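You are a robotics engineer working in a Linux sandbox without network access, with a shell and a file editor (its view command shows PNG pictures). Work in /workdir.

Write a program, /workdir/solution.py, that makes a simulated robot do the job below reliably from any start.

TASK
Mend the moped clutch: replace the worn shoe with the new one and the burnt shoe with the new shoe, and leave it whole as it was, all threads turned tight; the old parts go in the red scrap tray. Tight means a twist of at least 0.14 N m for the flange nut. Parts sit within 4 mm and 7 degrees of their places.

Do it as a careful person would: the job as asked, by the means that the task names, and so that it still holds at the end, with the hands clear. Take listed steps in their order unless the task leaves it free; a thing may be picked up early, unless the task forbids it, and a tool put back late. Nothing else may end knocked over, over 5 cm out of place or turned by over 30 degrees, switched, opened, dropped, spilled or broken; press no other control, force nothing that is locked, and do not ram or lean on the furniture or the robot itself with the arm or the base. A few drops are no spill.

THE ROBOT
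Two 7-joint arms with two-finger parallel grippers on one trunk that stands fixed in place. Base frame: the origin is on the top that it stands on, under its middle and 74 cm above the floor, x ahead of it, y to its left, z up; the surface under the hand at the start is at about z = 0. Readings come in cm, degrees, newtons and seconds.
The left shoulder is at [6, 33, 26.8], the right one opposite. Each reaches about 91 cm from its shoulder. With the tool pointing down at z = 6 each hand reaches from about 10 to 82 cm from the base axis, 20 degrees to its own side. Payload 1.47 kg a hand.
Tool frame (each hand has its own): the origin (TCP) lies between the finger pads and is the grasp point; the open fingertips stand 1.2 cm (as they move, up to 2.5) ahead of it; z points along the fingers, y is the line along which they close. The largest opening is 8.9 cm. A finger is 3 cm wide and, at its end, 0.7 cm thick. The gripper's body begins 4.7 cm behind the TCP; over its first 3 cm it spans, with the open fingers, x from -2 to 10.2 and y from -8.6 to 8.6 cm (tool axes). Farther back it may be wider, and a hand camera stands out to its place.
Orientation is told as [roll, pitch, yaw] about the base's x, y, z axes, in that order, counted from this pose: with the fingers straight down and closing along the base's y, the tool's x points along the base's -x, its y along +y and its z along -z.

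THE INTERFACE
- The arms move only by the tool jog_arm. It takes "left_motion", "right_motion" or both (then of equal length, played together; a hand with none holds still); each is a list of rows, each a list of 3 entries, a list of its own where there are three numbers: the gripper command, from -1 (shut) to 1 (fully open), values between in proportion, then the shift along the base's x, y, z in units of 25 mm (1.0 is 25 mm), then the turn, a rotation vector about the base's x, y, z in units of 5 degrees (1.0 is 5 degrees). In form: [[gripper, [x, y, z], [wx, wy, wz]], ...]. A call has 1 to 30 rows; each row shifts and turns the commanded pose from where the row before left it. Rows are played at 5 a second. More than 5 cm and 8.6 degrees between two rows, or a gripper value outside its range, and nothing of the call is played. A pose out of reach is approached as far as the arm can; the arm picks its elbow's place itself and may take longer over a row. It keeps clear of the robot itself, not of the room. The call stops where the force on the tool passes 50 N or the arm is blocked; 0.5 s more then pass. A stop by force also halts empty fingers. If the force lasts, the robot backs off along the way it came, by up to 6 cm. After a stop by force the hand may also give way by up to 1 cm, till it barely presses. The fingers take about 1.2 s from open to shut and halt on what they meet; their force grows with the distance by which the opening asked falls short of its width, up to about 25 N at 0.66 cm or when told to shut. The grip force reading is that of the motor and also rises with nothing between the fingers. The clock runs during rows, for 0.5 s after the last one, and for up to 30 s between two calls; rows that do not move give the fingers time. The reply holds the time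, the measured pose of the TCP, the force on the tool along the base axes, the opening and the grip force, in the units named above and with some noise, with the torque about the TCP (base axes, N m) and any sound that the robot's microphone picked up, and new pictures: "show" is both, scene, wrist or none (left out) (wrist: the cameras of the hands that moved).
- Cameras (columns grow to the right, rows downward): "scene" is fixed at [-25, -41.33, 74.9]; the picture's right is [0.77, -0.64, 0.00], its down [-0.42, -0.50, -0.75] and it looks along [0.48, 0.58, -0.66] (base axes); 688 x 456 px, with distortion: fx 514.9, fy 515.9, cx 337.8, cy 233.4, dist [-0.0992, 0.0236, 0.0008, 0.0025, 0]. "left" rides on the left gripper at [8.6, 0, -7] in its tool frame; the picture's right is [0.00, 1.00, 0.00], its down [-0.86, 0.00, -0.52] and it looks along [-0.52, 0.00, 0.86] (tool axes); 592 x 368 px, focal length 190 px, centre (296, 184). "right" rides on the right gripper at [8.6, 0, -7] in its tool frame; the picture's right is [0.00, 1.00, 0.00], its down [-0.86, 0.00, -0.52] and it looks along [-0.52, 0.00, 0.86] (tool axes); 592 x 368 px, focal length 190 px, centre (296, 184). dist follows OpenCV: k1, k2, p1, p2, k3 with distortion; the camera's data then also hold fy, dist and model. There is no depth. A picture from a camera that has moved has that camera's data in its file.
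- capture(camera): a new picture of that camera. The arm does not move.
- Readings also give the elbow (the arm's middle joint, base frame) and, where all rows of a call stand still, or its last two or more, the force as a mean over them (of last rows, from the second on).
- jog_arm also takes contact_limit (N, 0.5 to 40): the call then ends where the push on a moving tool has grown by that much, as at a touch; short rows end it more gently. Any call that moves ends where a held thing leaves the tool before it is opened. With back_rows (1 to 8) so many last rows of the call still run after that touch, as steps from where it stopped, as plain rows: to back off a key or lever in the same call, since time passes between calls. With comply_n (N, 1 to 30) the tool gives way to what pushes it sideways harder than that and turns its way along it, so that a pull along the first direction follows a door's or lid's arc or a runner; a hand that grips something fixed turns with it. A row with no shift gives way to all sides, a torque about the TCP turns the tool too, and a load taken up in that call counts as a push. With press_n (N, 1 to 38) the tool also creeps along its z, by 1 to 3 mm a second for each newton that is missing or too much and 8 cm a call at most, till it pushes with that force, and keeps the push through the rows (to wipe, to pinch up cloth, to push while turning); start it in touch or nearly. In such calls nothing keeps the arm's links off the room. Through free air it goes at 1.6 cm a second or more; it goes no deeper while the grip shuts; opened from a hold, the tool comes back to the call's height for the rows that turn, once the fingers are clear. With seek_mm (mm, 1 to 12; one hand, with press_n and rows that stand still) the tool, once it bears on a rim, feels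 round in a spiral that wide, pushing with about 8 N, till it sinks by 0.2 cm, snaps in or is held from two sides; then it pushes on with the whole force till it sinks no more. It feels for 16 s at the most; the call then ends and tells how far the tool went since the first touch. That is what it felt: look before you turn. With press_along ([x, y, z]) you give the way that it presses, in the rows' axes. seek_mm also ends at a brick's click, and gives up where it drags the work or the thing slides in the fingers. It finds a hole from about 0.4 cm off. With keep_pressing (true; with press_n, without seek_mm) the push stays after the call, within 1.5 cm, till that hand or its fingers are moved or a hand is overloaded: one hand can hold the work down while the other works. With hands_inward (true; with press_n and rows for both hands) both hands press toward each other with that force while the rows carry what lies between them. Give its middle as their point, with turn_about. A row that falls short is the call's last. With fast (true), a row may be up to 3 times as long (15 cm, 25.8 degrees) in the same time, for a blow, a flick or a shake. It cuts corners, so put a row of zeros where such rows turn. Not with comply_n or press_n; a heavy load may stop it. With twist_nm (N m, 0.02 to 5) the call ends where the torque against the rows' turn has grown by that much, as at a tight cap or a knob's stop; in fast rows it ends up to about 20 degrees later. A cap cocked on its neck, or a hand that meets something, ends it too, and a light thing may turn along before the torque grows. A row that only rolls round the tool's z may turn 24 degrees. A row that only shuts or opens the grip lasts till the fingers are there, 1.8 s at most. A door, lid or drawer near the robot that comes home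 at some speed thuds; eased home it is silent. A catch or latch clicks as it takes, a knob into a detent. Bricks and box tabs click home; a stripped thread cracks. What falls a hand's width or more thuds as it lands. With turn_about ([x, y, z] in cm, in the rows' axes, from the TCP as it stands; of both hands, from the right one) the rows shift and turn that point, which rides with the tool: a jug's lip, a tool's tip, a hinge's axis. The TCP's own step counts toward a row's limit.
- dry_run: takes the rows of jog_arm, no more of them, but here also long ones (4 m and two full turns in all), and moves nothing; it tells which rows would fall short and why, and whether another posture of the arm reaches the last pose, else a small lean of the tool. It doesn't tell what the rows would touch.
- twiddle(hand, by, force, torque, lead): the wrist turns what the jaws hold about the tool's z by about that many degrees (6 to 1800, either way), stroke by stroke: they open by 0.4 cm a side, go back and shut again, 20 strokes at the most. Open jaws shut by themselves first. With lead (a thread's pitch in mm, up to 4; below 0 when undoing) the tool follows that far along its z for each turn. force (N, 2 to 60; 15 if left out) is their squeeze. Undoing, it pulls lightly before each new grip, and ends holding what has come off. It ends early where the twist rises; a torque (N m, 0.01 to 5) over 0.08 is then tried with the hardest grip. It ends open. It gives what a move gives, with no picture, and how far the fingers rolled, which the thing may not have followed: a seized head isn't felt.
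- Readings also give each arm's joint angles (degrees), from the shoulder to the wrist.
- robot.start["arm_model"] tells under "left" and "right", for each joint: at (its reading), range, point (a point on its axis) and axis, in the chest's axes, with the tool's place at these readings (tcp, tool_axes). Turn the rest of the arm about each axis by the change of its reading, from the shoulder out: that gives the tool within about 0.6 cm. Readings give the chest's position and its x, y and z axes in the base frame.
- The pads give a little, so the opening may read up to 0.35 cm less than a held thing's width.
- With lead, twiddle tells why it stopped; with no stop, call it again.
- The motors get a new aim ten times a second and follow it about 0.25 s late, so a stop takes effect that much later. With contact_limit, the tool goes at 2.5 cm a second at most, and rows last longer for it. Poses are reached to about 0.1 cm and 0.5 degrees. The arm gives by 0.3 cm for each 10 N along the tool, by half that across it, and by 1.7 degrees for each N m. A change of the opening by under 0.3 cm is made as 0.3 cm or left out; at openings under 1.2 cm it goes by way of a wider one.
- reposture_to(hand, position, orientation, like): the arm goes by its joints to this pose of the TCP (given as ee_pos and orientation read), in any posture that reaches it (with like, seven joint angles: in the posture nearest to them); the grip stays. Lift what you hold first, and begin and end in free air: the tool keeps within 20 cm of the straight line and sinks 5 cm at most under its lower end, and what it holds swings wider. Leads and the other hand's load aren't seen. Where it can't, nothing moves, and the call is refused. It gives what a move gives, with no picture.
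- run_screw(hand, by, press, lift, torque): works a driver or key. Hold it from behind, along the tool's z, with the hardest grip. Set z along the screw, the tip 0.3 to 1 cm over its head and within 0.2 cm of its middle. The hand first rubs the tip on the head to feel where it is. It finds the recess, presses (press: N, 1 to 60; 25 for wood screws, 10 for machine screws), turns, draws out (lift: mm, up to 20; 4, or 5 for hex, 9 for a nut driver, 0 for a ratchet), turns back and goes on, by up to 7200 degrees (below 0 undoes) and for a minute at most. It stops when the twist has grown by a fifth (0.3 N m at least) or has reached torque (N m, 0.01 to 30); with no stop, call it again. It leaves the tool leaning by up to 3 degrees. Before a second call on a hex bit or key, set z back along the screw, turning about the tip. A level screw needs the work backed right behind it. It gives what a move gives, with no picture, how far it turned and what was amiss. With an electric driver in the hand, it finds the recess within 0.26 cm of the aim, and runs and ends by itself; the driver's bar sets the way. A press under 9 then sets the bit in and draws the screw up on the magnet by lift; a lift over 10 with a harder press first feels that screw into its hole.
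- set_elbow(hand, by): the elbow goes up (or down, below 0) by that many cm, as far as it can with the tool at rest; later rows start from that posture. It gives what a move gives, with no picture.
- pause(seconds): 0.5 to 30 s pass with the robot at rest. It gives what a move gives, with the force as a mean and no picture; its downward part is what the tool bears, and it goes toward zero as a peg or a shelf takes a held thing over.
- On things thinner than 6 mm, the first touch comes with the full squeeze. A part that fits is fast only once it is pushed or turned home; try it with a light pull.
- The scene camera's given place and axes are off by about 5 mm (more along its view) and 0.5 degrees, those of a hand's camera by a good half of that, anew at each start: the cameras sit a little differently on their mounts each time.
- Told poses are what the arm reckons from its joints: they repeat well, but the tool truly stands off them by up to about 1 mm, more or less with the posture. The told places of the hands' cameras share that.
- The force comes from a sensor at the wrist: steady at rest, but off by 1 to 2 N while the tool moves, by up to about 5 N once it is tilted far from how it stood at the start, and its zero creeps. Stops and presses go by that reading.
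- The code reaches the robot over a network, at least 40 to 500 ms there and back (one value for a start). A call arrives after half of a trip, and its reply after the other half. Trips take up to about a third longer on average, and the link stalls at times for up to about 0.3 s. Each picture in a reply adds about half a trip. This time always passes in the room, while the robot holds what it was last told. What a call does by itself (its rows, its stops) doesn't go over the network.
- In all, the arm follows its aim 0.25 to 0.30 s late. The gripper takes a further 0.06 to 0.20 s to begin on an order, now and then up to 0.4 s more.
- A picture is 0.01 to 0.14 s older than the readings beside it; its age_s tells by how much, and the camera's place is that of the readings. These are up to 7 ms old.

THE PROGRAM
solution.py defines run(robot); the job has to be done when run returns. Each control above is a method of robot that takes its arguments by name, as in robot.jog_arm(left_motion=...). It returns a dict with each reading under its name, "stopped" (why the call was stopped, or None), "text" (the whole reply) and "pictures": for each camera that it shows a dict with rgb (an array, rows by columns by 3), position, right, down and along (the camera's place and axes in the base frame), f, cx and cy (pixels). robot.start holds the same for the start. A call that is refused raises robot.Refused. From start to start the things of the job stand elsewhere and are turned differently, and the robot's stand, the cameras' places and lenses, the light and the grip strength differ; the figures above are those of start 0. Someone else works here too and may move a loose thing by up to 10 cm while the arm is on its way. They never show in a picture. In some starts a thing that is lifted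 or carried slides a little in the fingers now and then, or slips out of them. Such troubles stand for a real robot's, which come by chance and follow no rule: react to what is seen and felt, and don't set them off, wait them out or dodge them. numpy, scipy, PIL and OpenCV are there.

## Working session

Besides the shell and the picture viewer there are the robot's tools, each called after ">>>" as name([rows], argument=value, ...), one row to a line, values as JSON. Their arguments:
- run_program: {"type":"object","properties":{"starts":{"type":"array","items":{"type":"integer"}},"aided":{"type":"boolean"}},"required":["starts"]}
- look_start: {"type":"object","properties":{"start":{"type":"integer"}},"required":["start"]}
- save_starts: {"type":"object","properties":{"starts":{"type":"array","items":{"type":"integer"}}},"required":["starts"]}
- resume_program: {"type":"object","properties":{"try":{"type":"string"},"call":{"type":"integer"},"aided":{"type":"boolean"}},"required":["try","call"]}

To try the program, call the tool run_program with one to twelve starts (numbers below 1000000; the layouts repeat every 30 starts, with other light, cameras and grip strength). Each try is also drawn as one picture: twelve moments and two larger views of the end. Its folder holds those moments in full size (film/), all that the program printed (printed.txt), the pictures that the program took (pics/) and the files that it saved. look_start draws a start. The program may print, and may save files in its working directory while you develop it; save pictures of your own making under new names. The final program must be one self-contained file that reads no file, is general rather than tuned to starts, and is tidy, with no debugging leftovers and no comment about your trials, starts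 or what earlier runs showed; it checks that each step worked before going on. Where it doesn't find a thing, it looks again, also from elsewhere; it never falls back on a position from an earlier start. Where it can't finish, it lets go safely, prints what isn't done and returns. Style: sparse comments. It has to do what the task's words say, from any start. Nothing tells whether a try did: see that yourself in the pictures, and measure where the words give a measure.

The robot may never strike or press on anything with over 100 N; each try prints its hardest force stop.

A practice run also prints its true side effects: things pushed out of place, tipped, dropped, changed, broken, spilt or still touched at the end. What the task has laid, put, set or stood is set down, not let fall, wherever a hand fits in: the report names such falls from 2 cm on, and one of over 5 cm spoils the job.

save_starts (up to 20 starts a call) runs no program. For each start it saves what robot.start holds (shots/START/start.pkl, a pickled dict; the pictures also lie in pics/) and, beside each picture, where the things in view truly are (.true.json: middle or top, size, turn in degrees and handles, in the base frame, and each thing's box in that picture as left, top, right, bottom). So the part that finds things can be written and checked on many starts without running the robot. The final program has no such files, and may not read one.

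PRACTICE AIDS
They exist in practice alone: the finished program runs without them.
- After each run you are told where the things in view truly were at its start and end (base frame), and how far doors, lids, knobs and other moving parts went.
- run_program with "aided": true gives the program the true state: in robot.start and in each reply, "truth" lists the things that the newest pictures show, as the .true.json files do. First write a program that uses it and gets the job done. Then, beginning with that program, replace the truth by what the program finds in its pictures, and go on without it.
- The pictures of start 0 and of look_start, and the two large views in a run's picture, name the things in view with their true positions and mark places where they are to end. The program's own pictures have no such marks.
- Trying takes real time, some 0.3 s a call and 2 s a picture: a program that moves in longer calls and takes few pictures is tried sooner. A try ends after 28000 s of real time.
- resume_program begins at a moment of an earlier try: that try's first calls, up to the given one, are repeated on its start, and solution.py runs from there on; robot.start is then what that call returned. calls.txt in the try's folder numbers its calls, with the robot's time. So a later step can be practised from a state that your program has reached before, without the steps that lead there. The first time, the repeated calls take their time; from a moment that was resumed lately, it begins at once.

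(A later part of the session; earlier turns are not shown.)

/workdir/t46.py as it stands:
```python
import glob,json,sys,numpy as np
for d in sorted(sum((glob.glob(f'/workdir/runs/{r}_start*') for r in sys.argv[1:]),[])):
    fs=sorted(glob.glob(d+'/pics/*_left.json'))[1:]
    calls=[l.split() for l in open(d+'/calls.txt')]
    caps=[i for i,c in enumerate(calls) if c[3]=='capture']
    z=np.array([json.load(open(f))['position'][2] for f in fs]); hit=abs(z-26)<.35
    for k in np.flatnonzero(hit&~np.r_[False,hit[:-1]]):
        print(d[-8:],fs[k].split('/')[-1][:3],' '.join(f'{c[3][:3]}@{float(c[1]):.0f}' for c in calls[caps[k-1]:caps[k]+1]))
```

```bash
cd /workdir; for s in runs/059_start*; do echo $s; grep -n "FORCED\|RESULT\|found\|DROPPED\|MISHAP" $s/log.txt | head -24; done
```

```text
runs/059_start300
94:[135 401] FORCED worn shoe (21.31 -15.65 0.43 y135.0 t0.2,-1.0)
114:[150 421]    found worn shoe 1.06 [ 19.77 -16.82   1.78] yaw 135 tilt 0 TRUE ([19.8, -16.8, 1.8], 135.0, 0)
127:[166 448]    found worn shoe 1.06 [ 19.76 -16.83   1.81] yaw 135 tilt 0 TRUE ([19.8, -16.8, 1.8], 135.0, 0)
128:[166 448] RESULT worn shoe (21.29 -15.65 0.40 y134.9 t0.2,0.4) True
202:[257 604] FORCED burnt shoe (15.24 -15.62 0.38 y135.3 t0.0,-0.4)
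229:[281 628]    found burnt shoe 0.72 [ 13.72 -16.82   1.74] yaw 135 tilt 0 TRUE ([13.7, -16.8, 1.8], 135.0, 0)
251:[309 662]    found burnt shoe 0.57 [ 13.71 -16.79   1.78] yaw 135 tilt 0 TRUE ([13.7, -16.8, 1.8], 135.0, 0)
252:[309 662] RESULT burnt shoe (15.25 -15.61 0.38 y135.2 t0.0,-0.2) True
runs/059_start303
99:[134 393] FORCED worn shoe (21.76 -15.51 0.44 y134.9 t0.2,-0.6)
119:[149 414]    found worn shoe 1.09 [ 20.23 -16.68   1.79] yaw 135 tilt 0 TRUE ([20.3, -16.7, 1.8], 135.0, 0)
136:[170 445]    found worn shoe 1.04 [ 20.22 -16.68   1.82] yaw 135 tilt 0 TRUE ([20.3, -16.7, 1.8], 135.0, 0)
137:[170 445] RESULT worn shoe (21.77 -15.51 0.44 y134.9 t0.2,-0.4) True
219:[278 630] FORCED burnt shoe (15.20 -15.66 0.41 y135.0 t-0.3,-0.7)
250:[307 658]    found burnt shoe 0.71 [ 13.7  -16.81   1.8 ] yaw 135 tilt 0 TRUE ([13.8, -16.9, 1.8], 135.0, 0)
272:[335 691]    found burnt shoe 0.57 [ 13.67 -16.82   1.81] yaw 135 tilt 0 TRUE ([13.8, -16.9, 1.8], 135.0, 0)
273:[335 691] RESULT burnt shoe (15.21 -15.65 0.42 y134.9 t0.1,-0.3) True
runs/059_start325
91:[134 412] FORCED worn shoe (36.66 -26.32 0.46 y90.7 t0.0,-0.2)
96:[142 419] MISHAP FellShort('the left arm could not change its posture (it found no way there; nothing moved)')
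112:[163 450] FORCED worn shoe (36.54 -26.60 0.48 y89.5 t-0.1,-0.0)
144:[195 487]    found worn shoe 1.14 [ 35.06 -26.15   1.9 ] yaw 86 tilt 2 TRUE ([34.7, -26.4, 1.8], 90.0, 0)
161:[215 518]    found worn shoe 1.06 [ 35.38 -25.37   1.4 ] yaw 45 tilt 180 TRUE ([34.7, -26.4, 1.8], 90.0, 0)
162:[215 518] RESULT worn shoe (36.90 -26.55 2.80 y44.6 t0.0,0.0) True
261:[360 765] FORCED burnt shoe (30.04 -26.36 0.44 y90.7 t-0.3,-0.1)
277:[377 791]    found burnt shoe 0.75 [ 28.11 -26.12   1.82] yaw 91 tilt 0 TRUE ([28.2, -26.2, 1.8], 90.0, 0)
290:[395 818]    found burnt shoe 0.66 [ 28.14 -26.11   1.84] yaw 91 tilt 0 TRUE ([28.2, -26.2, 1.8], 90.0, 0)
291:[395 818] RESULT burnt shoe (30.05 -26.35 0.44 y90.6 t-0.1,0.1) True
runs/059_start327
90:[132 393] FORCED worn shoe (21.77 -15.61 0.50 y134.3 t0.8,-0.8)
108:[145 413]    found worn shoe 1.13 [ 20.2  -16.75   1.78] yaw 134 tilt 1 TRUE ([20.3, -16.9, 1.8], 135.0, 0)
125:[167 445]    found worn shoe 1.08 [ 20.2  -16.76   1.83] yaw 134 tilt 1 TRUE ([20.3, -16.9, 1.8], 135.0, 0)
126:[167 445] RESULT worn shoe (21.76 -15.61 0.45 y134.2 t0.3,-0.4) True
189:[249 602] FORCED burnt shoe (15.24 -16.44 0.43 y136.5 t-0.4,0.2)
220:[277 628]    found burnt shoe 0.71 [ 13.71 -17.66   1.4 ] yaw 136 tilt 0 TRUE ([13.8, -17.7, 1.8], 136.0, 0)
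221:[277 628] RESULT burnt shoe (15.21 -16.45 0.00 y136.3 t0.0,0.0) True
243:[304 680]    found new shoe 1.13 [12.23 21.48  1.4 ] yaw 68 tilt 0 TRUE ([12.3, 21.4, 1.4], 68.0, 0)
259:[324 720]    found new shoe 1.12 [12.22 21.46  1.4 ] yaw 68 tilt 0 TRUE ([12.3, 21.4, 1.4], 68.0, 0)
275:[344 761]    found new shoe 1.13 [12.22 21.48  1.4 ] yaw 68 tilt 0 TRUE ([12.3, 21.4, 1.4], 68.0, 0)
291:[364 801]    found new shoe 1.02 [12.89 21.91  1.4 ] yaw 30 tilt 180 TRUE ([12.3, 21.4, 1.4], 68.0, 0)
304:[382 825]    found new shoe 0.89 [12.24 21.46  1.4 ] yaw 68 tilt 0 TRUE ([12.3, 21.4, 1.4], 68.0, 0)
320:[402 868]    found new shoe 1.02 [12.87 21.95  1.4 ] yaw 30 tilt 180 TRUE ([12.3, 21.4, 1.4], 68.0, 0)
333:[420 894]    found new shoe 0.74 [12.87 21.87  1.4 ] yaw 31 tilt 180 TRUE ([12.3, 21.4, 1.4], 68.0, 0)
364:[466 972]    found new shoe 0.86 [25.75 -1.17  3.18] yaw -129 tilt 90 TRUE ([25.8, -1.1, 3.1], 141.0, 90)
375:[481 995]    found new shoe 0.94 [25.77 -1.11  3.18] yaw -129 tilt 90 TRUE ([25.8, -1.1, 3.1], 141.0, 90)
392:[515 1062]    found new shoe 1.16 [27.47 25.41  1.4 ] yaw 39 tilt 0 TRUE ([27.5, 25.3, 1.4], 39.0, 0)
```

```bash
cd /workdir && sed -n 221,400p runs/059_start327/log.txt | grep -v "   path\|     at (" | cut -c1-200
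```

```text
[277 628] RESULT burnt shoe (15.21 -16.45 0.00 y136.3 t0.0,0.0) True
[277 628] ===== 10 fitting a new shoe for the burnt shoe real 688
[279 646]    at (10.92 18.33 9.38 y110.6 t9.1,3.3) [ 61. -54.  14. 178.  12.  65.  -7.]
[279 646] approach new shoe 43.89 33 3.0 (10.72 18.80 2.96 y110.6 t9.4,3.5)
[280 646] refit new shoe ok n153 0.99 d[-0.03  0.16 -0.02] r[0.  0.  0.5]
[282 650] missed new shoe 4.12 2.91
[286 654]    at (10.90 18.44 9.38 y111.1 t9.3,3.7) [ 55. -55.  21. 178.  18.  66. -12.]
[286 654] approach new shoe 44.79 33 3.0 (10.70 18.94 2.94 y111.1 t9.3,3.6)
[287 654] refit new shoe ok n154 1.00 d[-0.   -0.01 -0.  ] r[0. 0. 0.]
[289 658] missed new shoe 4.12 2.87
[294 668]    at (18.46 13.70 19.04 y-107.1 t-0.1,-0.1) [ 11. -64.  38. 160.  35.  80.  96.]
[297 672]    at (18.53 13.71 19.07 y168.0 t0.2,0.4) [ 31. -54.  23. 162.  20.  72.  26.]
[300 676]    at (18.49 13.68 19.02 y77.8 t-0.2,0.1) [ 53. -50.   4. 163.   3.  68. -48.]
[303 680]    at (18.50 13.67 19.02 y-7.1 t-0.1,0.1) [  73.  -52.  -15.  162.  -12.   69. -119.]
[304 680] refit bell BAD n0 0.00 d[0. 0. 0.] r[0. 0. 0.]
[304 680] refit bell ok n59 0.89 d[ 0.25  0.04 -0.02] r[ 0.   0.  -0.2]
[304 680]    found new shoe 1.13 [12.23 21.48  1.4 ] yaw 68 tilt 0 TRUE ([12.3, 21.4, 1.4], 68.0, 0)
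[306 694]    at (10.90 18.36 9.39 y111.1 t9.6,3.6) [ 57. -54.  18. 178.  16.  66. -10.]
[306 694] approach new shoe 44.6 33 3.0 (10.73 18.92 2.96 y111.2 t9.3,3.6)
[307 694] refit new shoe ok n154 1.00 d[-0.04  0.02 -0.02] r[0. 0. 0.]
[309 698] missed new shoe 4.12 2.94
[314 708]    at (18.49 13.63 19.00 y-106.8 t-0.2,-0.2) [ 10. -65.  39. 160.  35.  80.  96.]
[317 712]    at (18.50 13.72 19.00 y167.6 t0.2,-0.1) [ 31. -54.  23. 162.  20.  71.  26.]
[320 716]    at (18.47 13.70 19.01 y77.8 t-0.2,-0.1) [ 53. -51.   4. 163.   3.  68. -48.]
[323 720]    at (18.49 13.70 18.97 y-7.1 t-0.1,-0.3) [  73.  -52.  -15.  163.  -12.   69. -118.]
[324 720] refit bell BAD n0 0.00 d[0. 0. 0.] r[0. 0. 0.]
[324 720] refit bell ok n63 0.91 d[-0.01 -0.05 -0.01] r[ 0.   0.  -0.3]
[324 720]    found new shoe 1.12 [12.22 21.46  1.4 ] yaw 68 tilt 0 TRUE ([12.3, 21.4, 1.4], 68.0, 0)
[326 735]    at (10.87 18.36 9.42 y111.5 t9.1,3.6) [ 58. -55.  18. 178.  16.  66.  -9.]
[326 735] approach new shoe 44.5 33 3.0 (10.73 18.90 2.96 y111.2 t9.3,3.6)
[327 735] refit new shoe ok n153 0.99 d[-0.01  0.04 -0.01] r[ 0.   0.  -0.1]
[329 739] missed new shoe 4.12 2.92
[334 749]    at (18.51 13.71 18.98 y-107.1 t0.0,0.0) [ 10. -65.  39. 160.  35.  81.  95.]
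[337 753]    at (18.45 13.66 18.99 y167.6 t0.0,0.2) [ 31. -54.  23. 162.  20.  71.  26.]
[340 757]    at (18.55 13.67 19.00 y77.8 t0.1,0.2) [ 53. -50.   4. 162.   3.  68. -48.]
[343 761]    at (18.52 13.68 19.04 y-7.1 t0.0,0.0) [  73.  -52.  -14.  162.  -12.   69. -119.]
[344 761] refit bell BAD n0 0.00 d[0. 0. 0.] r[0. 0. 0.]
[344 761] refit bell ok n58 0.88 d[ 0.    0.01 -0.01] r[0.  0.  0.3]
[344 761]    found new shoe 1.13 [12.22 21.48  1.4 ] yaw 68 tilt 0 TRUE ([12.3, 21.4, 1.4], 68.0, 0)
[346 775]    at (10.97 18.42 9.39 y111.0 t9.3,3.7) [ 57. -54.  18. 178.  16.  66. -10.]
[346 775] approach new shoe 44.63 33 3.0 (10.72 18.92 2.96 y111.3 t9.3,3.6)
[347 775] refit new shoe ok n153 1.00 d[-0.03  0.02 -0.02] r[ 0.   0.  -0.3]
[349 779] missed new shoe 4.12 3.07
[354 789]    at (18.49 13.71 19.04 y-107.0 t0.0,0.0) [ 11. -64.  38. 160.  34.  80.  96.]
[357 793]    at (18.50 13.67 19.04 y167.6 t0.1,0.2) [ 31. -54.  23. 162.  19.  71.  26.]
[360 797]    at (18.50 13.67 19.00 y78.1 t0.1,0.1) [ 53. -50.   4. 163.   3.  68. -48.]
[363 801]    at (18.52 13.77 19.02 y-6.9 t-0.1,0.1) [  73.  -52.  -15.  162.  -12.   69. -118.]
[364 801] refit bell BAD n0 0.00 d[0. 0. 0.] r[0. 0. 0.]
[364 801] refit bell ok n62 0.93 d[-0.03  0.    0.  ] r[ 0.   0.  -0.3]
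[364 801]    found new shoe 1.02 [12.89 21.91  1.4 ] yaw 30 tilt 180 TRUE ([12.3, 21.4, 1.4], 68.0, 0)
[366 810]    at (13.99 13.38 13.07 y-11.8 t-0.3,0.1) [  78.  -52.  -12.  173.  -11.   59. -116.]
[369 813]    at (14.64 10.77 13.02 y40.5 t0.0,0.0) [ 69. -42.   0. 169.   0.  53. -71.]
[372 816]    at (17.05 9.78 13.05 y92.4 t-0.1,0.3) [ 56. -37.  10. 166.   8.  51. -29.]
[375 819]    at (19.35 10.96 13.04 y144.4 t0.0,0.0) [ 42. -38.  18. 166.  14.  52.  12.]
[378 822]    at (19.76 13.70 13.01 y-163.6 t-0.1,0.1) [ 31. -46.  26. 168.  22.  57.  53.]
[381 825]    at (18.00 15.44 12.98 y-111.5 t0.0,-0.2) [ 25. -58.  34. 172.  32.  65.  99.]
[382 825]    found new shoe 0.89 [12.24 21.46  1.4 ] yaw 68 tilt 0 TRUE ([12.3, 21.4, 1.4], 68.0, 0)
[384 842]    at (10.94 18.39 9.44 y110.9 t9.3,3.4) [ 58. -54.  18. 178.  15.  66. -10.]
[384 842] approach new shoe 44.46 33 3.0 (10.74 18.90 2.96 y111.2 t9.3,3.6)
[385 842] refit new shoe ok n153 0.99 d[-0.04  0.03 -0.01] r[ 0.  0. -0.]
[387 846] missed new shoe 4.12 2.92
[392 856]    at (18.45 13.67 19.00 y-107.1 t-0.2,0.2) [ 11. -64.  38. 160.  35.  80.  96.]
[395 860]    at (18.46 13.66 19.03 y167.7 t-0.2,-0.3) [ 31. -55.  23. 162.  20.  71.  26.]
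[398 864]    at (18.44 13.70 19.00 y77.8 t0.1,0.1) [ 53. -50.   4. 163.   3.  68. -48.]
[401 868]    at (18.47 13.70 19.01 y-7.3 t-0.1,0.1) [  73.  -52.  -15.  162.  -12.   69. -119.]
[402 868] refit bell BAD n0 0.00 d[0. 0. 0.] r[0. 0. 0.]
[402 868] refit bell ok n58 0.85 d[ 0.01  0.02 -0.02] r[0.  0.  0.3]
[402 868]    found new shoe 1.02 [12.87 21.95  1.4 ] yaw 30 tilt 180 TRUE ([12.3, 21.4, 1.4], 68.0, 0)
[404 879]    at (13.99 13.38 13.05 y-11.6 t0.2,-0.0) [  78.  -52.  -11.  173.  -10.   59. -116.]
[407 882]    at (14.66 10.80 13.07 y40.4 t0.1,-0.2) [ 68. -42.   1. 169.   0.  53. -71.]
[410 885]    at (17.05 9.76 12.96 y92.5 t0.0,0.0) [ 55. -37.  10. 166.   8.  51. -29.]
[413 888]    at (19.37 11.00 12.91 y144.4 t0.2,-0.0) [ 42. -38.  19. 166.  14.  52.  12.]
[416 891]    at (19.85 13.59 13.00 y-163.8 t0.0,0.0) [ 31. -46.  26. 168.  23.  57.  53.]
[419 894]    at (17.97 15.59 13.00 y-111.8 t-0.0,-0.3) [ 25. -59.  34. 172.  32.  66.  98.]
[420 894]    found new shoe 0.74 [12.87 21.87  1.4 ] yaw 31 tilt 180 TRUE ([12.3, 21.4, 1.4], 68.0, 0)
[422 908]    at (17.11 23.72 7.45 y175.9 t2.2,27.8) [ 21. -28.   6. 170.  14.  65.  12.]
[422 908] approach new shoe 64.14 221 2.75 (15.57 23.82 2.80 y176.1 t1.9,27.9)
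[425 916] gripped new shoe 2.64 0.04 [ 1.6 -2.   2.5]
[438 934]    at (23.53 -1.10 9.93 y-138.6 t42.9,-48.6) [ 63.  32.  29. 115. -52.  99. 161.]
[440 938] set down new shoe 0.26 (26.03 -3.83 5.43 y39.5 t-74.6,46.3) (23.52 -1.18 6.67 y-138.1 t43.6,-48.6)
[443 944]    lag 16.3 (21.76 -2.61 9.47 y-138.2 t43.4,-48.6) [116.  34. -27. 114. -31.  84. 146.]
[444 945]    lag 16.3 (21.77 -2.61 9.45 y-138.2 t43.4,-48.6) [116.  34. -27. 114. -31.  84. 146.]
[445 946]    lag 16.3 (21.77 -2.61 9.46 y-138.2 t43.4,-48.6) [116.  34. -27. 114. -31.  84. 146.]
[446 946]    short:  1: the arm would meet the other arm; short by 1.2 cm and 4.0 degrees;
[447 946]    short:  1: the arm would meet the other arm; short by 0.9 cm and 4.0 degrees;
[448 946]    short:  1: the arm would meet the other arm; short by 0.2 cm and 6.0 degrees;
[449 946]    short:  1: the arm would meet the other arm; short by 0.2 cm and 6.0 degrees;
[450 949]    lag 18.55 (21.76 -2.61 9.45 y-138.2 t43.4,-48.6) [116.  34. -27. 114. -31.  84. 146.]
[451 950]    lag 18.55 (21.76 -2.61 9.45 y-138.2 t43.4,-48.6) [116.  34. -27. 114. -31.  84. 146.]
[452 950]    lag 18.55 (21.76 -2.61 9.45 y-138.2 t43.4,-48.6) [116.  34. -27. 114. -31.  84. 146.]
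[453 954]    reposture [ 95.  -3. -14. 114. -16.  84.  73.] [121. -42. -34. 134. -22.  83.  23.] None
[454 956]    reposture [ 74. -40.   0. 134.   0.  83.   0.] [ 81. -33.  -5. 135.  -3.  78.   3.] None
[456 961]    at (26.07 -3.82 18.91 y-111.3 t0.1,-0.0) [ 48.  -7.  13. 131.   2.  56. 129.]
[459 964]    at (26.00 -3.84 18.90 y163.4 t-0.0,-0.1) [ 51.  -7.  10. 131.   1.  56.  44.]
[462 968]    at (26.02 -3.87 18.94 y73.1 t-0.2,-0.2) [ 55.  -7.   6. 131.   1.  56. -46.]
[465 972]    at (26.03 -3.86 18.91 y-11.3 t-0.0,-0.1) [  65.   -7.   -3.  131.   -1.   56. -129.]
[466 972] refit bell BAD n0 0.00 d[0. 0. 0.] r[0. 0. 0.]
[466 972] refit bell BAD n45 0.67 d[ 0.08 -0.15 -0.  ] r[ 0.   0.  -0.8]
[466 972] refit bell ok n101 0.62 d[ 0.04  0.02 -0.01] r[ 0.  0. -0.]
[466 972]    found new shoe 0.86 [25.75 -1.17  3.18] yaw -129 tilt 90 TRUE ([25.8, -1.1, 3.1], 141.0, 90)
[468 982]    at (22.50 0.06 13.01 y-9.9 t-0.1,-0.1) [  65.  -11.   -2.  146.   -0.   45. -126.]
[471 985]    at (23.24 -2.54 12.98 y42.3 t0.1,0.1) [ 60.  -6.   4. 141.   1.  45. -74.]
[474 988]    at (25.69 -3.47 12.99 y94.2 t-0.0,0.3) [ 56.  -2.   5. 137.   1.  45. -25.]
[477 991]    at (27.94 -2.17 12.97 y146.3 t0.1,0.2) [ 53.  -2.   5. 137.   0.  45.  24.]
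[480 995]    at (26.43 2.39 13.00 y-110.0 t0.1,0.4) [ 46. -11.  10. 146.   3.  45. 124.]
[481 995]    found new shoe 0.94 [25.77 -1.11  3.18] yaw -129 tilt 90 TRUE ([25.8, -1.1, 3.1], 141.0, 90)
[483 1008]    at (25.61 -0.36 7.84 y141.1 t-0.1,-0.0) [ 52.  -0.   8. 145.   0.  35.  20.]
[483 1008] approach new shoe 31.64 265 1.8 (25.61 -0.34 2.88 y141.1 t0.0,0.0)
[486 1016] gripped new shoe 1.88 0.01 [ 0.9 -1.2 -0.3]
[497 1031]    at (27.95 25.68 6.81 y6.2 t51.7,5.6) [  50.    8.   -3.  146.  -30.   74. -106.]
[499 1035] set down new shoe -0.1 (28.12 23.35 3.96 y28.2 t-37.7,-5.3) (28.00 25.67 3.24 y5.8 t51.7,5.3)
[505 1051]    at (28.14 23.34 19.00 y-73.5 t-0.1,0.2) [-21. -59.  38. 159.  33.  77.  98.]
[508 1054]    at (28.12 23.37 18.98 y-158.9 t-0.0,0.1) [ -1. -50.  22. 161.  18.  69.  28.]
[511 1058]    at (28.12 23.34 18.98 y111.5 t-0.1,0.2) [ 21. -47.   3. 161.   2.  66. -47.]
[514 1062]    at (28.14 23.35 18.97 y26.3 t0.0,-0.1) [  41.  -49.  -16.  161.  -13.   67. -118.]
[515 1062] refit bell ok n182 0.92 d[-0.    0.05  0.02] r[0.  0.  0.1]
[515 1062]    found new shoe 1.16 [27.47 25.41  1.4 ] yaw 39 tilt 0 TRUE ([27.5, 25.3, 1.4], 39.0, 0)
[517 1075]    at (27.25 27.15 9.19 y-157.8 t0.1,0.0) [  2. -43.  18. 175.  16.  47.  26.]
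[517 1075] approach new shoe 5.03 100 3.0 (27.24 27.17 2.75 y-158.1 t0.0,0.0)
[518 1075] refit new shoe ok n154 0.96 d[-0.04 -0.02  0.  ] r[ 0.   0.  -0.2]
[521 1084] gripped new shoe 2.96 0.03 [ 1.5 -0.9 -0.2]
[523 1090]    at (10.11 7.36 9.63 y-152.2 t-0.1,-0.0) [ 52. -34.  34. 168.  26.  45.  90.]
[524 1090] refit clutch ok n88 0.96 d[ 0.01  0.01 -0.02] r[ 0.   0.  -0.1]
```

```bash
cd /workdir && sed -n 86,112p runs/059_start325/log.txt | cut -c1-200; cat src/a_arm.py | sed -n 120,328p
```

```text
[129 402]    path 15 
[130 407]    at (36.21 -26.14 14.02 y160.9 t-0.3,-0.2) [60. 44.  4. 68. -3. 68. 45.]
[132 407]    path 12 
[133 412]    at (33.71 -27.37 14.00 y70.8 t-0.0,-0.1) [ 53.  46.  20.  68. -16.  69. -36.]
[134 412] refit worn shoe ok n358 0.92 d[-0.01  0.04  0.06] r[ 0.  -0.2  0.5]
[134 412] FORCED worn shoe (36.66 -26.32 0.46 y90.7 t0.0,-0.2)
[136 414]    short:  16: the arm would meet the other arm; short by 0.9 cm and 8.0 degrees
[137 414]    short:  2: the arm would meet the other arm; short by 0.1 cm and 4.0 degrees;
[138 414]    path 1 
[139 417]    at (33.67 -27.34 19.05 y71.0 t-0.0,-0.1) [ 54.  44.  21.  62. -15.  76. -37.]
[142 419] MISHAP FellShort('the left arm could not change its posture (it found no way there; nothing moved)')
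[144 421]    path 10 
[145 424]    at (32.39 -25.53 9.49 y50.0 t20.1,-16.6) [ 67.  58.  13.  52. -32.  88. -48.]
[145 424] approach worn shoe 61.01 10 3.0 (33.27 -24.59 3.17 y49.7 t19.8,-16.8)
[146 424] refit worn shoe ok n78 0.82 d[0.37 0.37 0.03] r[0.  0.  2.5]
[150 434] gripped worn shoe 3.11 0.06 [ 1.4 -1.   2.7]
[151 434]    path 4 4 5 6 7
[152 437]    at (33.31 -24.63 7.04 y49.7 t20.0,-16.8) [ 66.  58.  13.  57. -32.  84. -47.]
[153 437] held worn shoe ok n70 0.97 d[-0.03  0.15 -0.28] r[0.6 0.1 1.7] (0.00 0.00 0.00 y-0.0 t0.0,0.0)
[153 437] refit scrap tray ok n45 0.92 d[ 0.04 -0.1   0.  ] r[0. 0. 0.]
[155 442] set down worn shoe -0.04 (36.72 -26.50 0.37 y90.2 t-0.2,-0.1) (33.61 -24.81 3.32 y51.3 t20.2,-16.4)
[159 446]    short:  7: the arm would meet the other arm; short by 0.5 cm and 6.0 degrees;
[160 446]    short:  6: the arm would meet the other arm; short by 0.3 cm and 3.0 degrees;
[161 446]    path 7 
[162 450]    at (33.73 -27.43 14.03 y70.9 t0.4,0.1) [ 53.  46.  20.  66. -16.  71. -36.]
[163 450] refit worn shoe ok n242 0.96 d[-0.18 -0.1   0.08] r[-0.1 -0.  -0.8]
[163 450] FORCED worn shoe (36.54 -26.60 0.48 y89.5 t-0.1,-0.0)


def finger_points(width, side):
    tip = fingertip(width)
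    profile = [(0, tip), (.7, tip), (1.4, tip - 1), (2.1, -2.3), (3.1, -3.3), (4.2, -4.6), (0, -4.6)]
    return np.array([(x, side * (width / 2 + y), z) for x in (-1.4, -.5, .5, 1.4) for y, z in profile])


def hand_points(width):
    """Points on the underside of the gripper, its camera and the wrist, in the tool frame."""
    body = [(x, y, -4.7) for x in np.linspace(-2, 10.2, 9) for y in np.linspace(-3, 3, 5)]
    wrist = [polar(5.2, np.arange(0, 360, 20), z) for z in (-9, -14, -19, -24, -29)]
    return np.vstack([finger_points(width, 1), finger_points(width, -1), body, [(10.5, -3, -9), (10.5, 3, -9)], *wrist])


class Arm:
    def __init__(self, robot, hand):
        self.robot, self.hand, self.reply = robot, hand, robot.start
        model = self.reply['arm_model'][hand]
        self.shoulder = (np.array(model['point'][0]) @ self.reply['chest axes'] + self.reply['chest position'])[:2]
        self.sense = np.sign(model['axis'][0][2])
        self.aim, self.opening, self.held_width = self.pose, self.width, 0

    def reading(self, name):
        return np.array(self.reply[f'{self.hand}_{name}'], float)

    @property
    def pose(self):
        roll, pitch, yaw = self.reading('orientation')
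        return pose(*self.reading('ee_pos'), yaw) @ spin([0, pitch, 0]) @ spin([roll, 0, 0]) @ DOWN

    @property
    def z(self):
        return self.reading('ee_pos')[2]

    @property
    def width(self):
        return float(self.reading('width'))

    # ---- postures

    def bearing(self, T):
        """Distance and direction from the shoulder."""
        x, y = T[:2, 3] - self.shoulder
        return np.hypot(x, y), np.degrees(np.arctan2(y, x))

    def roll(self, T):
        """The last joint's angle at T with the elbow upright."""
        return wrap(yaw_of(T) - self.bearing(T @ WRIST)[1] - 180)

    def over(self, T, z, roll=0, nearest=0):
        """The tool pointing down at height z over T, but no nearer to the shoulder than nearest."""
        reach, bearing = self.bearing(T)
        return tool(*self.shoulder + polar(max(reach, nearest), bearing)[:2], z, bearing + 180 + roll)

    def strain(self, T):
        """Grows as the wrist gets too near or far, straightens or bends sideways, and as the last joint nears its end."""
        wrist = T @ WRIST
        reach, bearing = self.bearing(wrist)
        forearm = pose(yaw=bearing) @ spin([0, 24 - 1.85 * wrist[2, 3], 0])
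        outward, sideways, _ = T[:3, 2] @ forearm[:3, :3]
        return (1.2 * max(0, 22 - reach, reach - 67) ** 2 + 1200 * max(0, outward + .33) ** 2 + 15 * sideways ** 2
                + (self.roll(T) / 105) ** 6)

    @property
    def wrist_flipped(self):
        return self.reading('joint angles')[5] < 0

    @property
    def swivel(self):
        """How far the arm is from its posture with the elbow upright."""
        joints = self.reading('joint angles')
        return max(abs(joints[2]), abs(joints[4]) - 60, 180 * self.wrist_flipped)

    # ---- moves

    def call(self, name, **arguments):
        """Runs a control and returns why it stopped, or ''."""
        self.reply = getattr(self.robot, name)(**arguments)
        stopped = self.reply['stopped'] or ''
        shift, rotation = difference(self.aim, self.pose)
        if stopped or norm(shift) > .3 or norm(rotation) > 1.5:
            self.aim = self.pose
        else:  # moving the aim part of the way to the reading works off a steady error without hunting
            self.aim = pose(*(self.aim[:3, 3] + .5 * shift)) @ spin(.4 * rotation) @ pose(*-self.aim[:3, 3]) @ self.aim
        if self.held_width and (self.width < min(.25, self.held_width / 2) or 'left the tool' in stopped):
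            self.held_width = 0
            raise Dropped('a part slipped out of the fingers')
        return stopped

    def rows(self, path):
        command = float(np.clip(2 * self.opening / OPEN - 1, -1, 1))
        steps = [difference(A, B) for A, B in zip([self.aim] + path, path)]
        return {self.hand + '_motion': [[command, (shift / 2.5).tolist(), (turn / 5).tolist()] for shift, turn in steps]}

    def play(self, path, **options):
        rows, self.aim = self.rows(path), path[-1]
        return self.call('jog_arm', **rows, **options)

    def follow(self, path, **options):
        """Plays a list of poses; True if a touch ended it."""
        catch_ups = 2
        while path:
            part, path = path[:30], path[30:]
            stopped = self.play(part, **options)
            if stopped and 'left the tool' not in stopped:
                if 'contact_limit' in options:
                    return True
                raise (FellShort if 'near the other' in stopped else Mishap)(f'the arm was stopped ({stopped})')
            gaps = [max(norm(shift), norm(rotation) / 4) for shift, rotation in (difference(self.pose, T) for T in part)]
            if gaps[-1] > 1 and (stopped or not options):
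                note('   lag', gaps[-1], fmt(self.pose), self.reading('joint angles').round())
                k, catch_ups = int(np.argmin(gaps)), catch_ups - 1
                if catch_ups < 0 or gaps[k] > 6 or norm(self.reading('wrist_force')) > 15:
                    raise FellShort('the arm did not get to its place')
                path = line(self.aim, part[k], .7, 3) + part[k + 1:] + path
        return False

    def lean_along(self, path):
        """Plays poses that lean far a few at a time, and lifts the elbow whenever it swings out."""
        for k in range(0, len(path), 3):
            self.follow(path[k:k + 3])
            if self.swivel > 30:
                with suppress(self.robot.Refused):
                    self.call('set_elbow', hand=self.hand, by=20)

    def reaches(self, path):
        try:
            reply = self.robot.dry_run(**self.rows(path[::-1][::int(np.ceil(len(path) / 30))][::-1]))
        except self.robot.Refused:
            return False
        return 'fall short' not in reply['text']

    def go(self, goal, step=2.5):
        self.follow(line(self.aim, goal, step))

    def settle(self, goal, within=.04, limit=10):
        for _ in range(5):
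            shift, rotation = difference(self.pose, goal)
            if norm(shift[:2]) < within and abs(shift[2]) < .15 and norm(rotation) < .5:
                break
            if self.follow(line(self.aim, goal, .5, 3), contact_limit=limit):
                break

    def lower(self, goal, limit=3., step=.25):
        """Goes to goal, slowly at the end; True if it touched something on the way."""
        path = line(self.aim, goal, step)
        slow = min(len(path) - 1, 3)
        if slow:
            path = path[:-slow] + line(path[-slow - 1], goal, .1)
        return self.follow(path, contact_limit=limit)

    def grip(self, opening):
        self.opening, self.held_width = opening, 0
        self.play([self.aim] * 2)
        return self.width

    def reposture(self, goal, most=180):
        """Goes to goal and brings the elbow upright, in stages of at most that angle so that the hand keeps its place."""
        reach, bearing = self.bearing(goal @ WRIST)
        joints, upright = [0, 1, 2, 4, 6], [self.sense * bearing, 2 * reach - goal[2, 3] - 72, 0, 0, self.roll(goal)]
        for stages in range(1 if self.wrist_flipped else int(self.swivel / 25) + 1, 0, -1):
            if self.swivel > most * stages:
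                raise FellShort('the elbow does not come upright')
            like = self.reading('joint angles')
            like[5] = abs(like[5])
            like[joints] += (upright - like[joints]) / stages
            self.aim = goal
            try:
                self.call('reposture_to', hand=self.hand, position=goal[:3, 3].tolist(),
                          orientation=angles_of(goal).tolist(), like=like.tolist())
                note('   reposture', like.round(), self.reading('joint angles').round(), self.reply['stopped'])
            except self.robot.Refused as reason:
                self.aim = self.pose
                if stages == 1:
                    raise FellShort(f'the {self.hand} arm could not change its posture ({reason})')

    # ---- ways, given as reach, bearing, the tool's turn against the bearing, its lean and its height

    def unfold(self, T):
        reach, bearing = self.bearing(T)
        last_joint = wrap(self.roll(T) + self.reading('joint angles')[6] - self.roll(self.pose))
        turn = last_joint + 180 + wrap(yaw_of(T) - bearing - last_joint - 180)
        return np.array([reach, bearing, turn, *difference(DOWN, inv(level(T)) @ T)[1], T[2, 3]])

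    def fold(self, way):
        """The poses along a way."""
        T = np.tile(EYE, (len(way), 1, 1))
        yaws = Rotation.from_rotvec(np.outer(way[:, 1] + way[:, 2], [0, 0, 1]), degrees=True)
        T[:, :3, :3] = (yaws * Rotation.from_rotvec(way[:, 3:6], degrees=True)).as_matrix()
        T[:, :3, 3] = polar(way[:, 0], way[:, 1], way[:, 6]) + [*self.shoulder, 0]
        return T @ DOWN

    @staticmethod
    def spans(A, B):
        """Level distance and angle between stations of a way."""
        change = B - A
        return (np.hypot(change[..., 0], np.radians(change[..., 1]) * (A + B)[..., 0] / 2),
                abs(change[..., 1] + change[..., 2]) + norm(change[..., 3:6], axis=-1))

    def pace(self, way, step, turn=8.):
        """A way in even stages of at most that step (one, or one for each leg) and turn."""
        distance, angle = self.spans(way[:-1], way[1:])
        times = np.r_[0, np.maximum(np.hypot(distance, np.diff(way[:, 6])) / step, angle / turn).cumsum()]
        stages = np.linspace(0, times[-1], int(times[-1]) + 2)
        return np.transpose([np.interp(stages, times, column) for column in way.T])

    def sweep(self, goal, step):
        return list(self.fold(self.pace(np.array([self.unfold(self.aim), self.unfold(goal)]), step))[1:])
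```

```bash
cd /workdir && sed -n 258,296p src/d_worker.py; grep -n "missed_at" src/*.py; grep -n "class Grip" -A14 src/*.py; sed -n 186,190p runs/059_start327/log.txt | cut -c1-160; grep -n "moved" runs/059_start327/log.txt; sed -n 277,290p runs/059_start327/calls.txt | cut -c1-250
```

```text
    # ---- picking up and putting down

    def approach(self, part, grips, rise):
        """Brings the hand to rise before the best of the grips that can be had, and returns that grip, if any."""
        arm, options = self.arm, []
        self.floor.update(self.solids(but=[part, part.holder or part]))
        for grip in grips:
            T = part.pose @ grip.pose
            room = self.floor.room(apply(T, grip.hand))
            if room >= 0 and arm.strain(T) < 50:
                options.append((grip.cost + arm.strain(T) + 20 * (grip is not part.grip) + 14 / (room + .25), grip))
        for _, grip in sorted(options, key=lambda option: option[0])[:30]:
            T, arm.opening = part.pose @ grip.pose, grip.opening
            if self.travel(raised(T @ AHEAD, rise - 3.2), T):
                note('approach', part.name, _, len(options), grip.width, fmt(T))
                return grip
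        return None

    def grasp(self, part, grip):
        """Goes down over the part and shuts the fingers; backs off if it is not between them."""
        arm, hover, goal = self.arm, self.arm.aim, part.pose @ grip.pose
        above = at_height(goal @ AHEAD, arm.z)
        arm.follow(line(arm.aim, above) + line(above, goal @ AHEAD, .5), contact_limit=5)
        arm.settle(goal @ AHEAD, .07)
        arm.lower(goal, 4, .35)
        offset, short = inv(arm.pose) @ part.pose, arm.z - goal[2, 3]
        shut = grip.width - 1 if grip.width > 4 else 0  # from a wide opening the fingertips would dig into the mat
        if short < .4 and abs(arm.grip(shut) - grip.width) < .6 and arm.width > .1:
            arm.held_width, part.holder, part.offset, self.held_by = arm.width, arm, offset, grip
            part.missed_at = []
            note('gripped', part.name, arm.width, short, arm.reading('wrist_force'))
            return True
        note('missed', part.name, arm.width, short)
        part.missed_at.append(part.pose)
        arm.grip(grip.opening)
        arm.follow(line(arm.aim, arm.aim @ AHEAD, .8) + line(arm.aim @ AHEAD, hover))
        return False

    @cached_property
src/c_bench.py:10:        self.seat, self.grip, self.missed_at = offset, None, []
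src/d_worker.py:213:                doubts = (fit.share < .6 and abs(T[2, 2]) > .9) + sum(T[2, :3] @ was[2, :3] > .7 for was in part.missed_at)
src/d_worker.py:287:            part.missed_at = []
src/d_worker.py:291:        part.missed_at.append(part.pose)
src/d_worker.py:388:                if len(part.missed_at) < 2:
src/d_worker.py:391:                part.missed_at.append(was)
src/b_vision.py:269:class Grip:
src/b_vision.py-270-    """A pose of the tool in a part's frame, the width that it meets, and how far the fingers open for it."""
src/b_vision.py-271-
src/b_vision.py-272-    def __init__(self, T, width, opening, cost=0.):
src/b_vision.py-273-        self.pose, self.width, self.opening, self.cost = T, width, opening, cost
src/b_vision.py-274-
src/b_vision.py-275-    @cached_property
src/b_vision.py-276-    def hand(self):
src/b_vision.py-277-        """The hand's points in the tool frame, with the fingers open and shut."""
src/b_vision.py-278-        return np.vstack([hand_points(self.opening), hand_points(self.width)])
src/b_vision.py-279-
src/b_vision.py-280-
src/b_vision.py-281-class Shape:
src/b_vision.py-282-    """A kind of thing: its edges, its colours as (points, colour, weight), and the convex solids that it is made of.
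src/b_vision.py-283-
[247 595]    path 26 
[248 602]    at (14.52 -18.78 14.02 y142.9 t-0.2,0.2) [ 96.  16. -17. 112.   6.  52.  39.]
[249 602] refit burnt shoe ok n206 0.86 d[0.   0.12 0.03] r[-0.4  0.2  1.6]
[249 602] FORCED burnt shoe (15.24 -16.44 0.43 y136.5 t-0.4,0.2)
[251 604]    path 11 
277 628.5 s capture
278 640.7 s dry_run
279 645.9 s jog_arm
280 646.2 s capture
281 648.8 s jog_arm
282 649.9 s jog_arm
283 651.1 s jog_arm
284 652.9 s jog_arm
285 653.2 s dry_run
286 654.2 s jog_arm
287 654.5 s capture
288 657.0 s jog_arm
289 658.1 s jog_arm
290 659.3 s jog_arm
```

```bash
cd /workdir && grep -n "class Shoe" -A62 src/b_vision.py; grep -c "missed" runs/05[0-9]_start*/log.txt | grep -v ":0"
```

```text
384:class Shoe(Shape):
385-    lines = np.vstack([shoe_edges('light'), arc(4.46, 27, 146, 1.81, 40, 'light'), arc(5.17, 27, 146, 1.8, 40, 'orange'),
386-                       outline(polar(np.array([4.5, 5.2]), 23.6), 1.8, 3, 'orange', closed=False),
387-                       outline(polar(np.array([5.2, 4.5]), 148.7), 1.8, 3, 'orange', closed=False)])
388-    underside = lines * (np.arange(13) != 2)
389-    face = polar(np.array([[3.], [3.9]]), np.arange(-10, 150, 8), 1.8).reshape(-1, 3)
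390-    around = np.vstack([polar(6., np.arange(0, 160, 12), 1.8), polar(1.6, np.arange(30, 150, 20), 1.8),
391-                        polar(3.7, np.array([-32, 166]), 1.8)])
392-    colours = [(polar(4.83, np.arange(28, 146, 5), 1.8), 'orange', .4), (face, 'light', .35),
393-               (around, 'light', -.25), (around, 'mat', .25)]
394-    solids = shoe_solids(5.18)
395-    share, play, hues = .7, (.3, .15, .3, 1, 3, 3), ['plain', 'orange']
396-    rise, push, home, spirals, seated_grips = 2.2, 4.5, .35, (0, 2), 3
397-    grips = [Grip(tool(*polar(3.7, angle, .75 + .024 * abs(lean)), angle + side) @ spin([0, lean, 0]) @ pose(z=-2),
398-                  3., 4.1, .8 * abs(lean) + .06 * abs(angle - 85))
399-             for lean in (0, 10, -10, 18, -18, 26, -26) for side in (90, -90)
400-             for angle in (85, 73, 97, 61, 109, 49, 121, 37, 133)]
401-    turns = [pose(yaw=yaw) for yaw in (0, 9, -9)]  # it slides through the fingers along its arc
402-    pinches = ([(polar(3.7, angle, .9), polar(1, angle), 2.75) for angle in range(20, 150, 15)]
403-               + [(PIVOT + [0, 0, .9], polar(1, angle), 2.4) for angle in (-20, 0, 20)]
404-               + [(polar(3.7, angle, .9), (0, 0, 1), 1.8) for angle in (0, 70, 85, 100)])
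405-
406-    def hue_at(self, points):
407-        return (norm(points[:, :2], axis=1) > 4.5) & (points[:, 1] > .44 * points[:, 0]) & (len(self.hues) > 1)
408-
409-
410-class OldShoe(Shoe):
411-    lines = np.vstack([shoe_edges('any'), arc(4.92, 27, 146, 1.8, 40, 'any')])
412-    underside = lines * (np.arange(13) != 2)
413-    colours = [(Shoe.face, 'grey', .65), (Shoe.around, 'grey', -.35), (Shoe.around, 'mat', .35)]
414-    solids = shoe_solids(4.95)
415-    share, hues = .6, ['plain']
416-
417-
418-class Spring(Shape):
419-    period, spacing, count, hues = 180, 2.5, 20, ['bluish']
420-    eyes = np.array([(2.5, 0, 0), (-2.5, 0, 0)])
421-    lines = np.vstack([np.vstack([arc(.54, first, first + 280, .16, 14, 'blue', centre=eye),
422-                                  arc(.31, 0, 360, .16, 12, 'blue', -1, centre=eye)])
423-                       for eye, first in zip(eyes, (-140, 40))])
424-    colours = [(np.array([(x, y, .55) for x in np.linspace(-1.2, 1.2, 9) for y in (-.25, 0, .25)]), 'blue', .6),
425-               (np.vstack([ring(.42, .15, 8, eye) for eye in eyes]), 'blue', .4),
426-               (border(oblong(3.6, 1.1, .5)), 'blue', -.8)]
427-    lookalikes = [pose(z=.54) @ spin([roll, 0, 0]) @ pose(z=-.54) for roll in range(0, 360, 45)]
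428-    solids = ([prism(polar(.56, np.arange(22.5, 360, 45)), -1.45, 1.45)[:, ::-1] + [0, 0, .52]]
429-              + [prism(ring(.54, n=10, centre=eye), 0, .18) for eye in eyes])
430-    play = (.2, .1, .1, 1, 2, 1.5)
431-    rise, push, home, falls, slope, rolls = 1.4, 2.5, .45, (.1, .1), .3, True
432-    grips = [Grip(pose(yaw=yaw) @ tool(1.9, 0, 2.72, 0), 1.04, 1.9) for yaw in (0, 180)]
433-    pinches = ([((x, 0, .54), polar(1, angle)[::-1], 1.04) for x in (0, 1.5, -1.5) for angle in range(0, 180, 15)]
434-               + [((0, 0, .1), (1, 0, 0), 6.05)])
435-
436-    def edges(self, eye):
437-        side = np.cross([1, 0, 0], eye - [0, 0, .56])
438-        side /= norm(side)
439-        axis = np.linspace([-1.1, 0, .56], [1.1, 0, .56], 10)
440-        return np.vstack([self.lines] + [edge(axis + .48 * s, [1, 0, 0], s, 'blue') for s in (side, -side)])
441-
442-
443-class Nut(Shape):
444-    period, yaw_step, spacing, count, score, hues = 60, 15, 2.5, 14, .5, ['brass']
445-    lines = np.vstack([outline(ring(.99, n=6), 1.28, 4, 'yellow', facing=-1),
446-                       arc(.53, 0, 360, 1.28, 16, 'yellow', -1), arc(1.08, 0, 360, .1, 30, 'yellow', facing=1)])
runs/051_start131/log.txt:7
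runs/051_start16/log.txt:7
runs/051_start2/log.txt:1
runs/051_start9/log.txt:1
runs/053_start11/log.txt:8
runs/053_start7/log.txt:1
runs/058_start303/log.txt:1
runs/058_start327/log.txt:2
runs/059_start327/log.txt:6
```

```bash
cd /workdir && ls -d runs/*_start27 runs/*_start327 runs/*_start357 runs/*_start57 2>/dev/null; grep -n "missed\|approach new\|moved\|gripped new\|=====\|dragged" runs/058_start327/log.txt | cut -c1-160 | sed -n 8,60p; python t46.py 056
```

```text
runs/017_start27
runs/023_start27
runs/025_start27
runs/026_start27
runs/028_start27
runs/029_start27
runs/042_start27
runs/043_start27
runs/053_start27
runs/056_start327
runs/057_start327
runs/057_start357
runs/058_start327
runs/059_start327
64:[90 330] ===== 7 scrapping the worn shoe real 402
127:[165 444] ===== 8 fitting a new shoe for the worn shoe real 551
130:[167 462] approach new shoe 48.12 33 3.0 (10.29 20.97 3.08 y75.3 t17.4,-4.6)
132:[171 471] gripped new shoe 3.12 0.01 [ 0.7 -0.7 -0.4]
143:[184 495] approach new shoe 7.11 99 3.0 (23.96 23.15 2.75 y-146.9 t0.0,0.0)
145:[187 500] missed new shoe 4.05 2.21
148:[191 504] approach new shoe 8.01 99 3.0 (23.75 23.26 2.75 y-147.0 t0.0,0.0)
150:[194 508] missed new shoe 4.05 2.27
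163:[211 543] approach new shoe 7.9 99 3.0 (23.78 23.25 2.75 y-146.9 t0.0,0.0)
165:[215 554] gripped new shoe 3.0 0.03 [ 1.1 -0.7 -0.2]
191:[248 611] ===== 9 scrapping the burnt shoe real 725
261:[331 734] ===== 10 fitting a new shoe for the burnt shoe real 876
264:[333 750] approach new shoe 28.0 69 3.0 (24.30 -3.22 2.75 y148.4 t0.0,0.0)
266:[337 758] gripped new shoe 3.0 -0.03 [ 1.1 -0.8  0.1]
272:[345 778] approach new shoe 8.35 109 3.0 (25.29 26.52 2.75 y-133.3 t0.0,0.0)
274:[349 786] gripped new shoe 2.96 -0.02 [-0.2 -0.9  2.2]
start324 279 cap@578 jog@580 jog@584 jog@586 dry@587 jog@588 jog@589 jog@592 dry@592 jog@594 cap@594
start325 141 cap@364 jog@366 jog@370 jog@372 jog@375 jog@376 jog@378 dry@379 jog@385 cap@385
start325 185 cap@426 dry@439 jog@445 jog@447 jog@451 jog@453 jog@455 dry@457 jog@458 jog@460 jog@462 dry@462 jog@468 cap@468
start325 226 cap@509 dry@520 jog@524 jog@526 jog@527 jog@531 jog@533 jog@535 jog@536 jog@539 dry@539 jog@544 cap@544
start326 083 cap@266 jog@268 jog@272 jog@274 jog@279 dry@280 jog@283 jog@285 jog@286 dry@287 jog@292 cap@292
start326 123 cap@332 dry@346 jog@352 jog@354 jog@358 jog@359 jog@361 jog@363 dry@363 jog@370 cap@370
start326 168 cap@411 dry@425 jog@431 jog@433 jog@434 jog@436 jog@437 jog@438 jog@440 jog@441 jog@443 jog@445 dry@446 jog@451 cap@452
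start326 214 cap@493 dry@506 jog@512 jog@514 jog@518 jog@520 jog@522 dry@523 jog@526 jog@528 jog@530 jog@532 jog@534 jog@536 dry@537 jog@543 cap@544
start327 262 cap@558 jog@560 jog@562 jog@564 jog@565 jog@567 jog@568 jog@569 dry@570 dry@571 dry@571 dry@572 dry@572 dry@572 jog@574 cap@574
start327 336 cap@689 dry@690 jog@692 jog@694 jog@698 jog@700 jog@702 jog@704 jog@705 dry@706 jog@707 cap@708
start328 413 cap@732 dry@735 jog@742 jog@743 jog@745 jog@748 jog@750 jog@752 jog@754 dry@754 jog@756 rep@757 rep@759 dry@759 jog@766 jog@768 cap@768
start329 284 cap@624 jog@626 dry@627 jog@629 cap@629
start329 329 cap@670 dry@684 jog@690 jog@692 jog@696 jog@698 jog@700 dry@701 jog@704 jog@706 jog@709 jog@711 jog@713 jog@716 dry@716 jog@721 cap@721
```

```bash
cd /workdir && grep -H "approach new shoe" runs/0[45][0-9]_start*/log.txt | awk '{ if ($6+0 > 25) print }' | cut -c1-150 | tail -60
```

```text
runs/040_start0/log.txt:[135 373] approach new shoe 35.56 88 3.0 (15.89 19.16 2.96 y101.6 t9.8,2.0)
runs/040_start19/log.txt:[227 505] approach new shoe 39.53 106 3.0 (20.62 24.11 2.96 y91.4 t10.0,0.2)
runs/040_start23/log.txt:[221 624] approach new shoe 39.36 70 3.0 (5.60 15.40 2.96 y23.8 t4.0,-9.1)
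runs/040_start23/log.txt:[248 681] approach new shoe 38.33 57 3.0 (5.51 14.41 2.96 y28.7 t4.8,-8.8)
runs/040_start7/log.txt:[140 394] approach new shoe 31.66 66 3.0 (21.86 26.52 2.96 y161.1 t3.2,9.5)
runs/040_start7/log.txt:[167 439] approach new shoe 31.42 71 3.0 (22.08 26.33 2.96 y166.8 t2.3,9.7)
runs/040_start7/log.txt:[245 578] approach new shoe 41.47 76 3.0 (2.34 19.25 3.08 y47.2 t13.2,-12.2)
runs/040_start7/log.txt:[289 654] approach new shoe 29.8 144 2.75 (29.74 -17.52 3.20 y20.6 t7.9,3.0)
runs/041_start3/log.txt:[214 513] approach new shoe 31.34 67 3.0 (14.43 17.67 2.96 y124.8 t8.2,5.7)
runs/041_start3/log.txt:[240 556] approach new shoe 27.66 69 3.0 (20.17 14.22 2.75 y87.8 t0.0,0.0)
runs/042_start0/log.txt:[137 383] approach new shoe 36.31 86 3.0 (15.44 16.89 2.96 y-114.4 t9.1,-4.1)
runs/042_start0/log.txt:[194 483] approach new shoe 25.31 176 2.75 (26.40 -17.93 4.96 y0.4 t-0.0,-0.0)
runs/042_start23/log.txt:[358 870] approach new shoe 39.24 70 3.0 (6.91 16.17 2.96 y47.9 t7.4,-6.7)
runs/042_start23/log.txt:[400 958] approach new shoe 25.75 283 2.4 (6.81 11.19 3.46 y166.6 t0.5,-0.1)
runs/042_start27/log.txt:[161 405] approach new shoe 48.01 33 3.0 (10.03 20.72 3.17 y75.3 t25.2,-6.6)
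runs/042_start27/log.txt:[306 618] approach new shoe 30.0 70 3.0 (27.13 -3.50 2.75 y16.9 t0.0,0.0)
runs/043_start0/log.txt:[166 416] approach new shoe 35.51 87 3.0 (15.89 19.13 2.96 y101.5 t9.8,2.0)
runs/043_start21/log.txt:[214 494] approach new shoe 32.01 87 3.0 (24.08 24.99 2.75 y172.6 t0.0,0.0)
runs/043_start27/log.txt:[152 396] approach new shoe 48.01 33 3.0 (10.03 20.72 3.17 y75.3 t25.2,-6.6)
runs/043_start27/log.txt:[232 529] approach new shoe 30.0 69 3.0 (27.12 -3.51 2.75 y17.0 t0.0,0.0)
runs/043_start27/log.txt:[255 569] approach new shoe 29.13 44 3.0 (28.38 -5.80 2.75 y60.8 t0.0,0.0)
runs/043_start3/log.txt:[136 379] approach new shoe 31.37 66 3.0 (14.42 17.73 2.96 y124.7 t8.2,5.7)
runs/052_start23/log.txt:[202 576] approach new shoe 39.25 70 3.0 (6.95 16.17 2.96 y47.8 t7.4,-6.7)
runs/052_start5/log.txt:[216 524] approach new shoe 34.21 68 3.0 (23.49 30.41 2.96 y-172.6 t-1.3,9.9)
runs/052_start9/log.txt:[189 484] approach new shoe 37.3 103 3.0 (12.11 17.25 2.97 y73.4 t9.6,-2.9)
runs/052_start9/log.txt:[247 592] approach new shoe 39.55 167 2.75 (26.16 -14.39 4.56 y79.6 t-0.7,-3.7)
runs/057_start327/log.txt:[129 395] approach new shoe 48.2 33 3.0 (10.29 20.97 3.08 y75.2 t17.4,-4.6)
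runs/057_start357/log.txt:[140 388] approach new shoe 26.44 71 3.0 (24.28 -3.18 2.75 y-31.0 t0.0,0.0)
runs/058_start303/log.txt:[179 461] approach new shoe 31.4 66 3.0 (14.27 17.71 2.96 y124.9 t8.2,5.7)
runs/058_start303/log.txt:[223 544] approach new shoe 61.94 651 0 (26.87 -24.97 4.33 y60.0 t0.0,0.0)
runs/058_start325/log.txt:[332 728] approach new shoe 28.24 73 3.0 (20.27 18.05 2.75 y100.3 t0.0,0.0)
runs/058_start327/log.txt:[167 462] approach new shoe 48.12 33 3.0 (10.29 20.97 3.08 y75.3 t17.4,-4.6)
runs/058_start327/log.txt:[333 750] approach new shoe 28.0 69 3.0 (24.30 -3.22 2.75 y148.4 t0.0,0.0)
runs/059_start303/log.txt:[172 461] approach new shoe 31.41 65 3.0 (14.28 17.72 2.96 y124.9 t8.2,5.7)
runs/059_start325/log.txt:[405 840] approach new shoe 28.59 72 3.0 (20.20 18.14 2.75 y100.4 t0.0,0.0)
runs/059_start327/log.txt:[170 467] approach new shoe 26.57 77 3.0 (24.34 -3.21 2.75 y-31.4 t0.0,0.0)
runs/059_start327/log.txt:[279 646] approach new shoe 43.89 33 3.0 (10.72 18.80 2.96 y110.6 t9.4,3.5)
runs/059_start327/log.txt:[286 654] approach new shoe 44.79 33 3.0 (10.70 18.94 2.94 y111.1 t9.3,3.6)
runs/059_start327/log.txt:[306 694] approach new shoe 44.6 33 3.0 (10.73 18.92 2.96 y111.2 t9.3,3.6)
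runs/059_start327/log.txt:[326 735] approach new shoe 44.5 33 3.0 (10.73 18.90 2.96 y111.2 t9.3,3.6)
runs/059_start327/log.txt:[346 775] approach new shoe 44.63 33 3.0 (10.72 18.92 2.96 y111.3 t9.3,3.6)
runs/059_start327/log.txt:[384 842] approach new shoe 44.46 33 3.0 (10.74 18.90 2.96 y111.2 t9.3,3.6)
runs/059_start327/log.txt:[422 908] approach new shoe 64.14 221 2.75 (15.57 23.82 2.80 y176.1 t1.9,27.9)
runs/059_start327/log.txt:[483 1008] approach new shoe 31.64 265 1.8 (25.61 -0.34 2.88 y141.1 t0.0,0.0)
```

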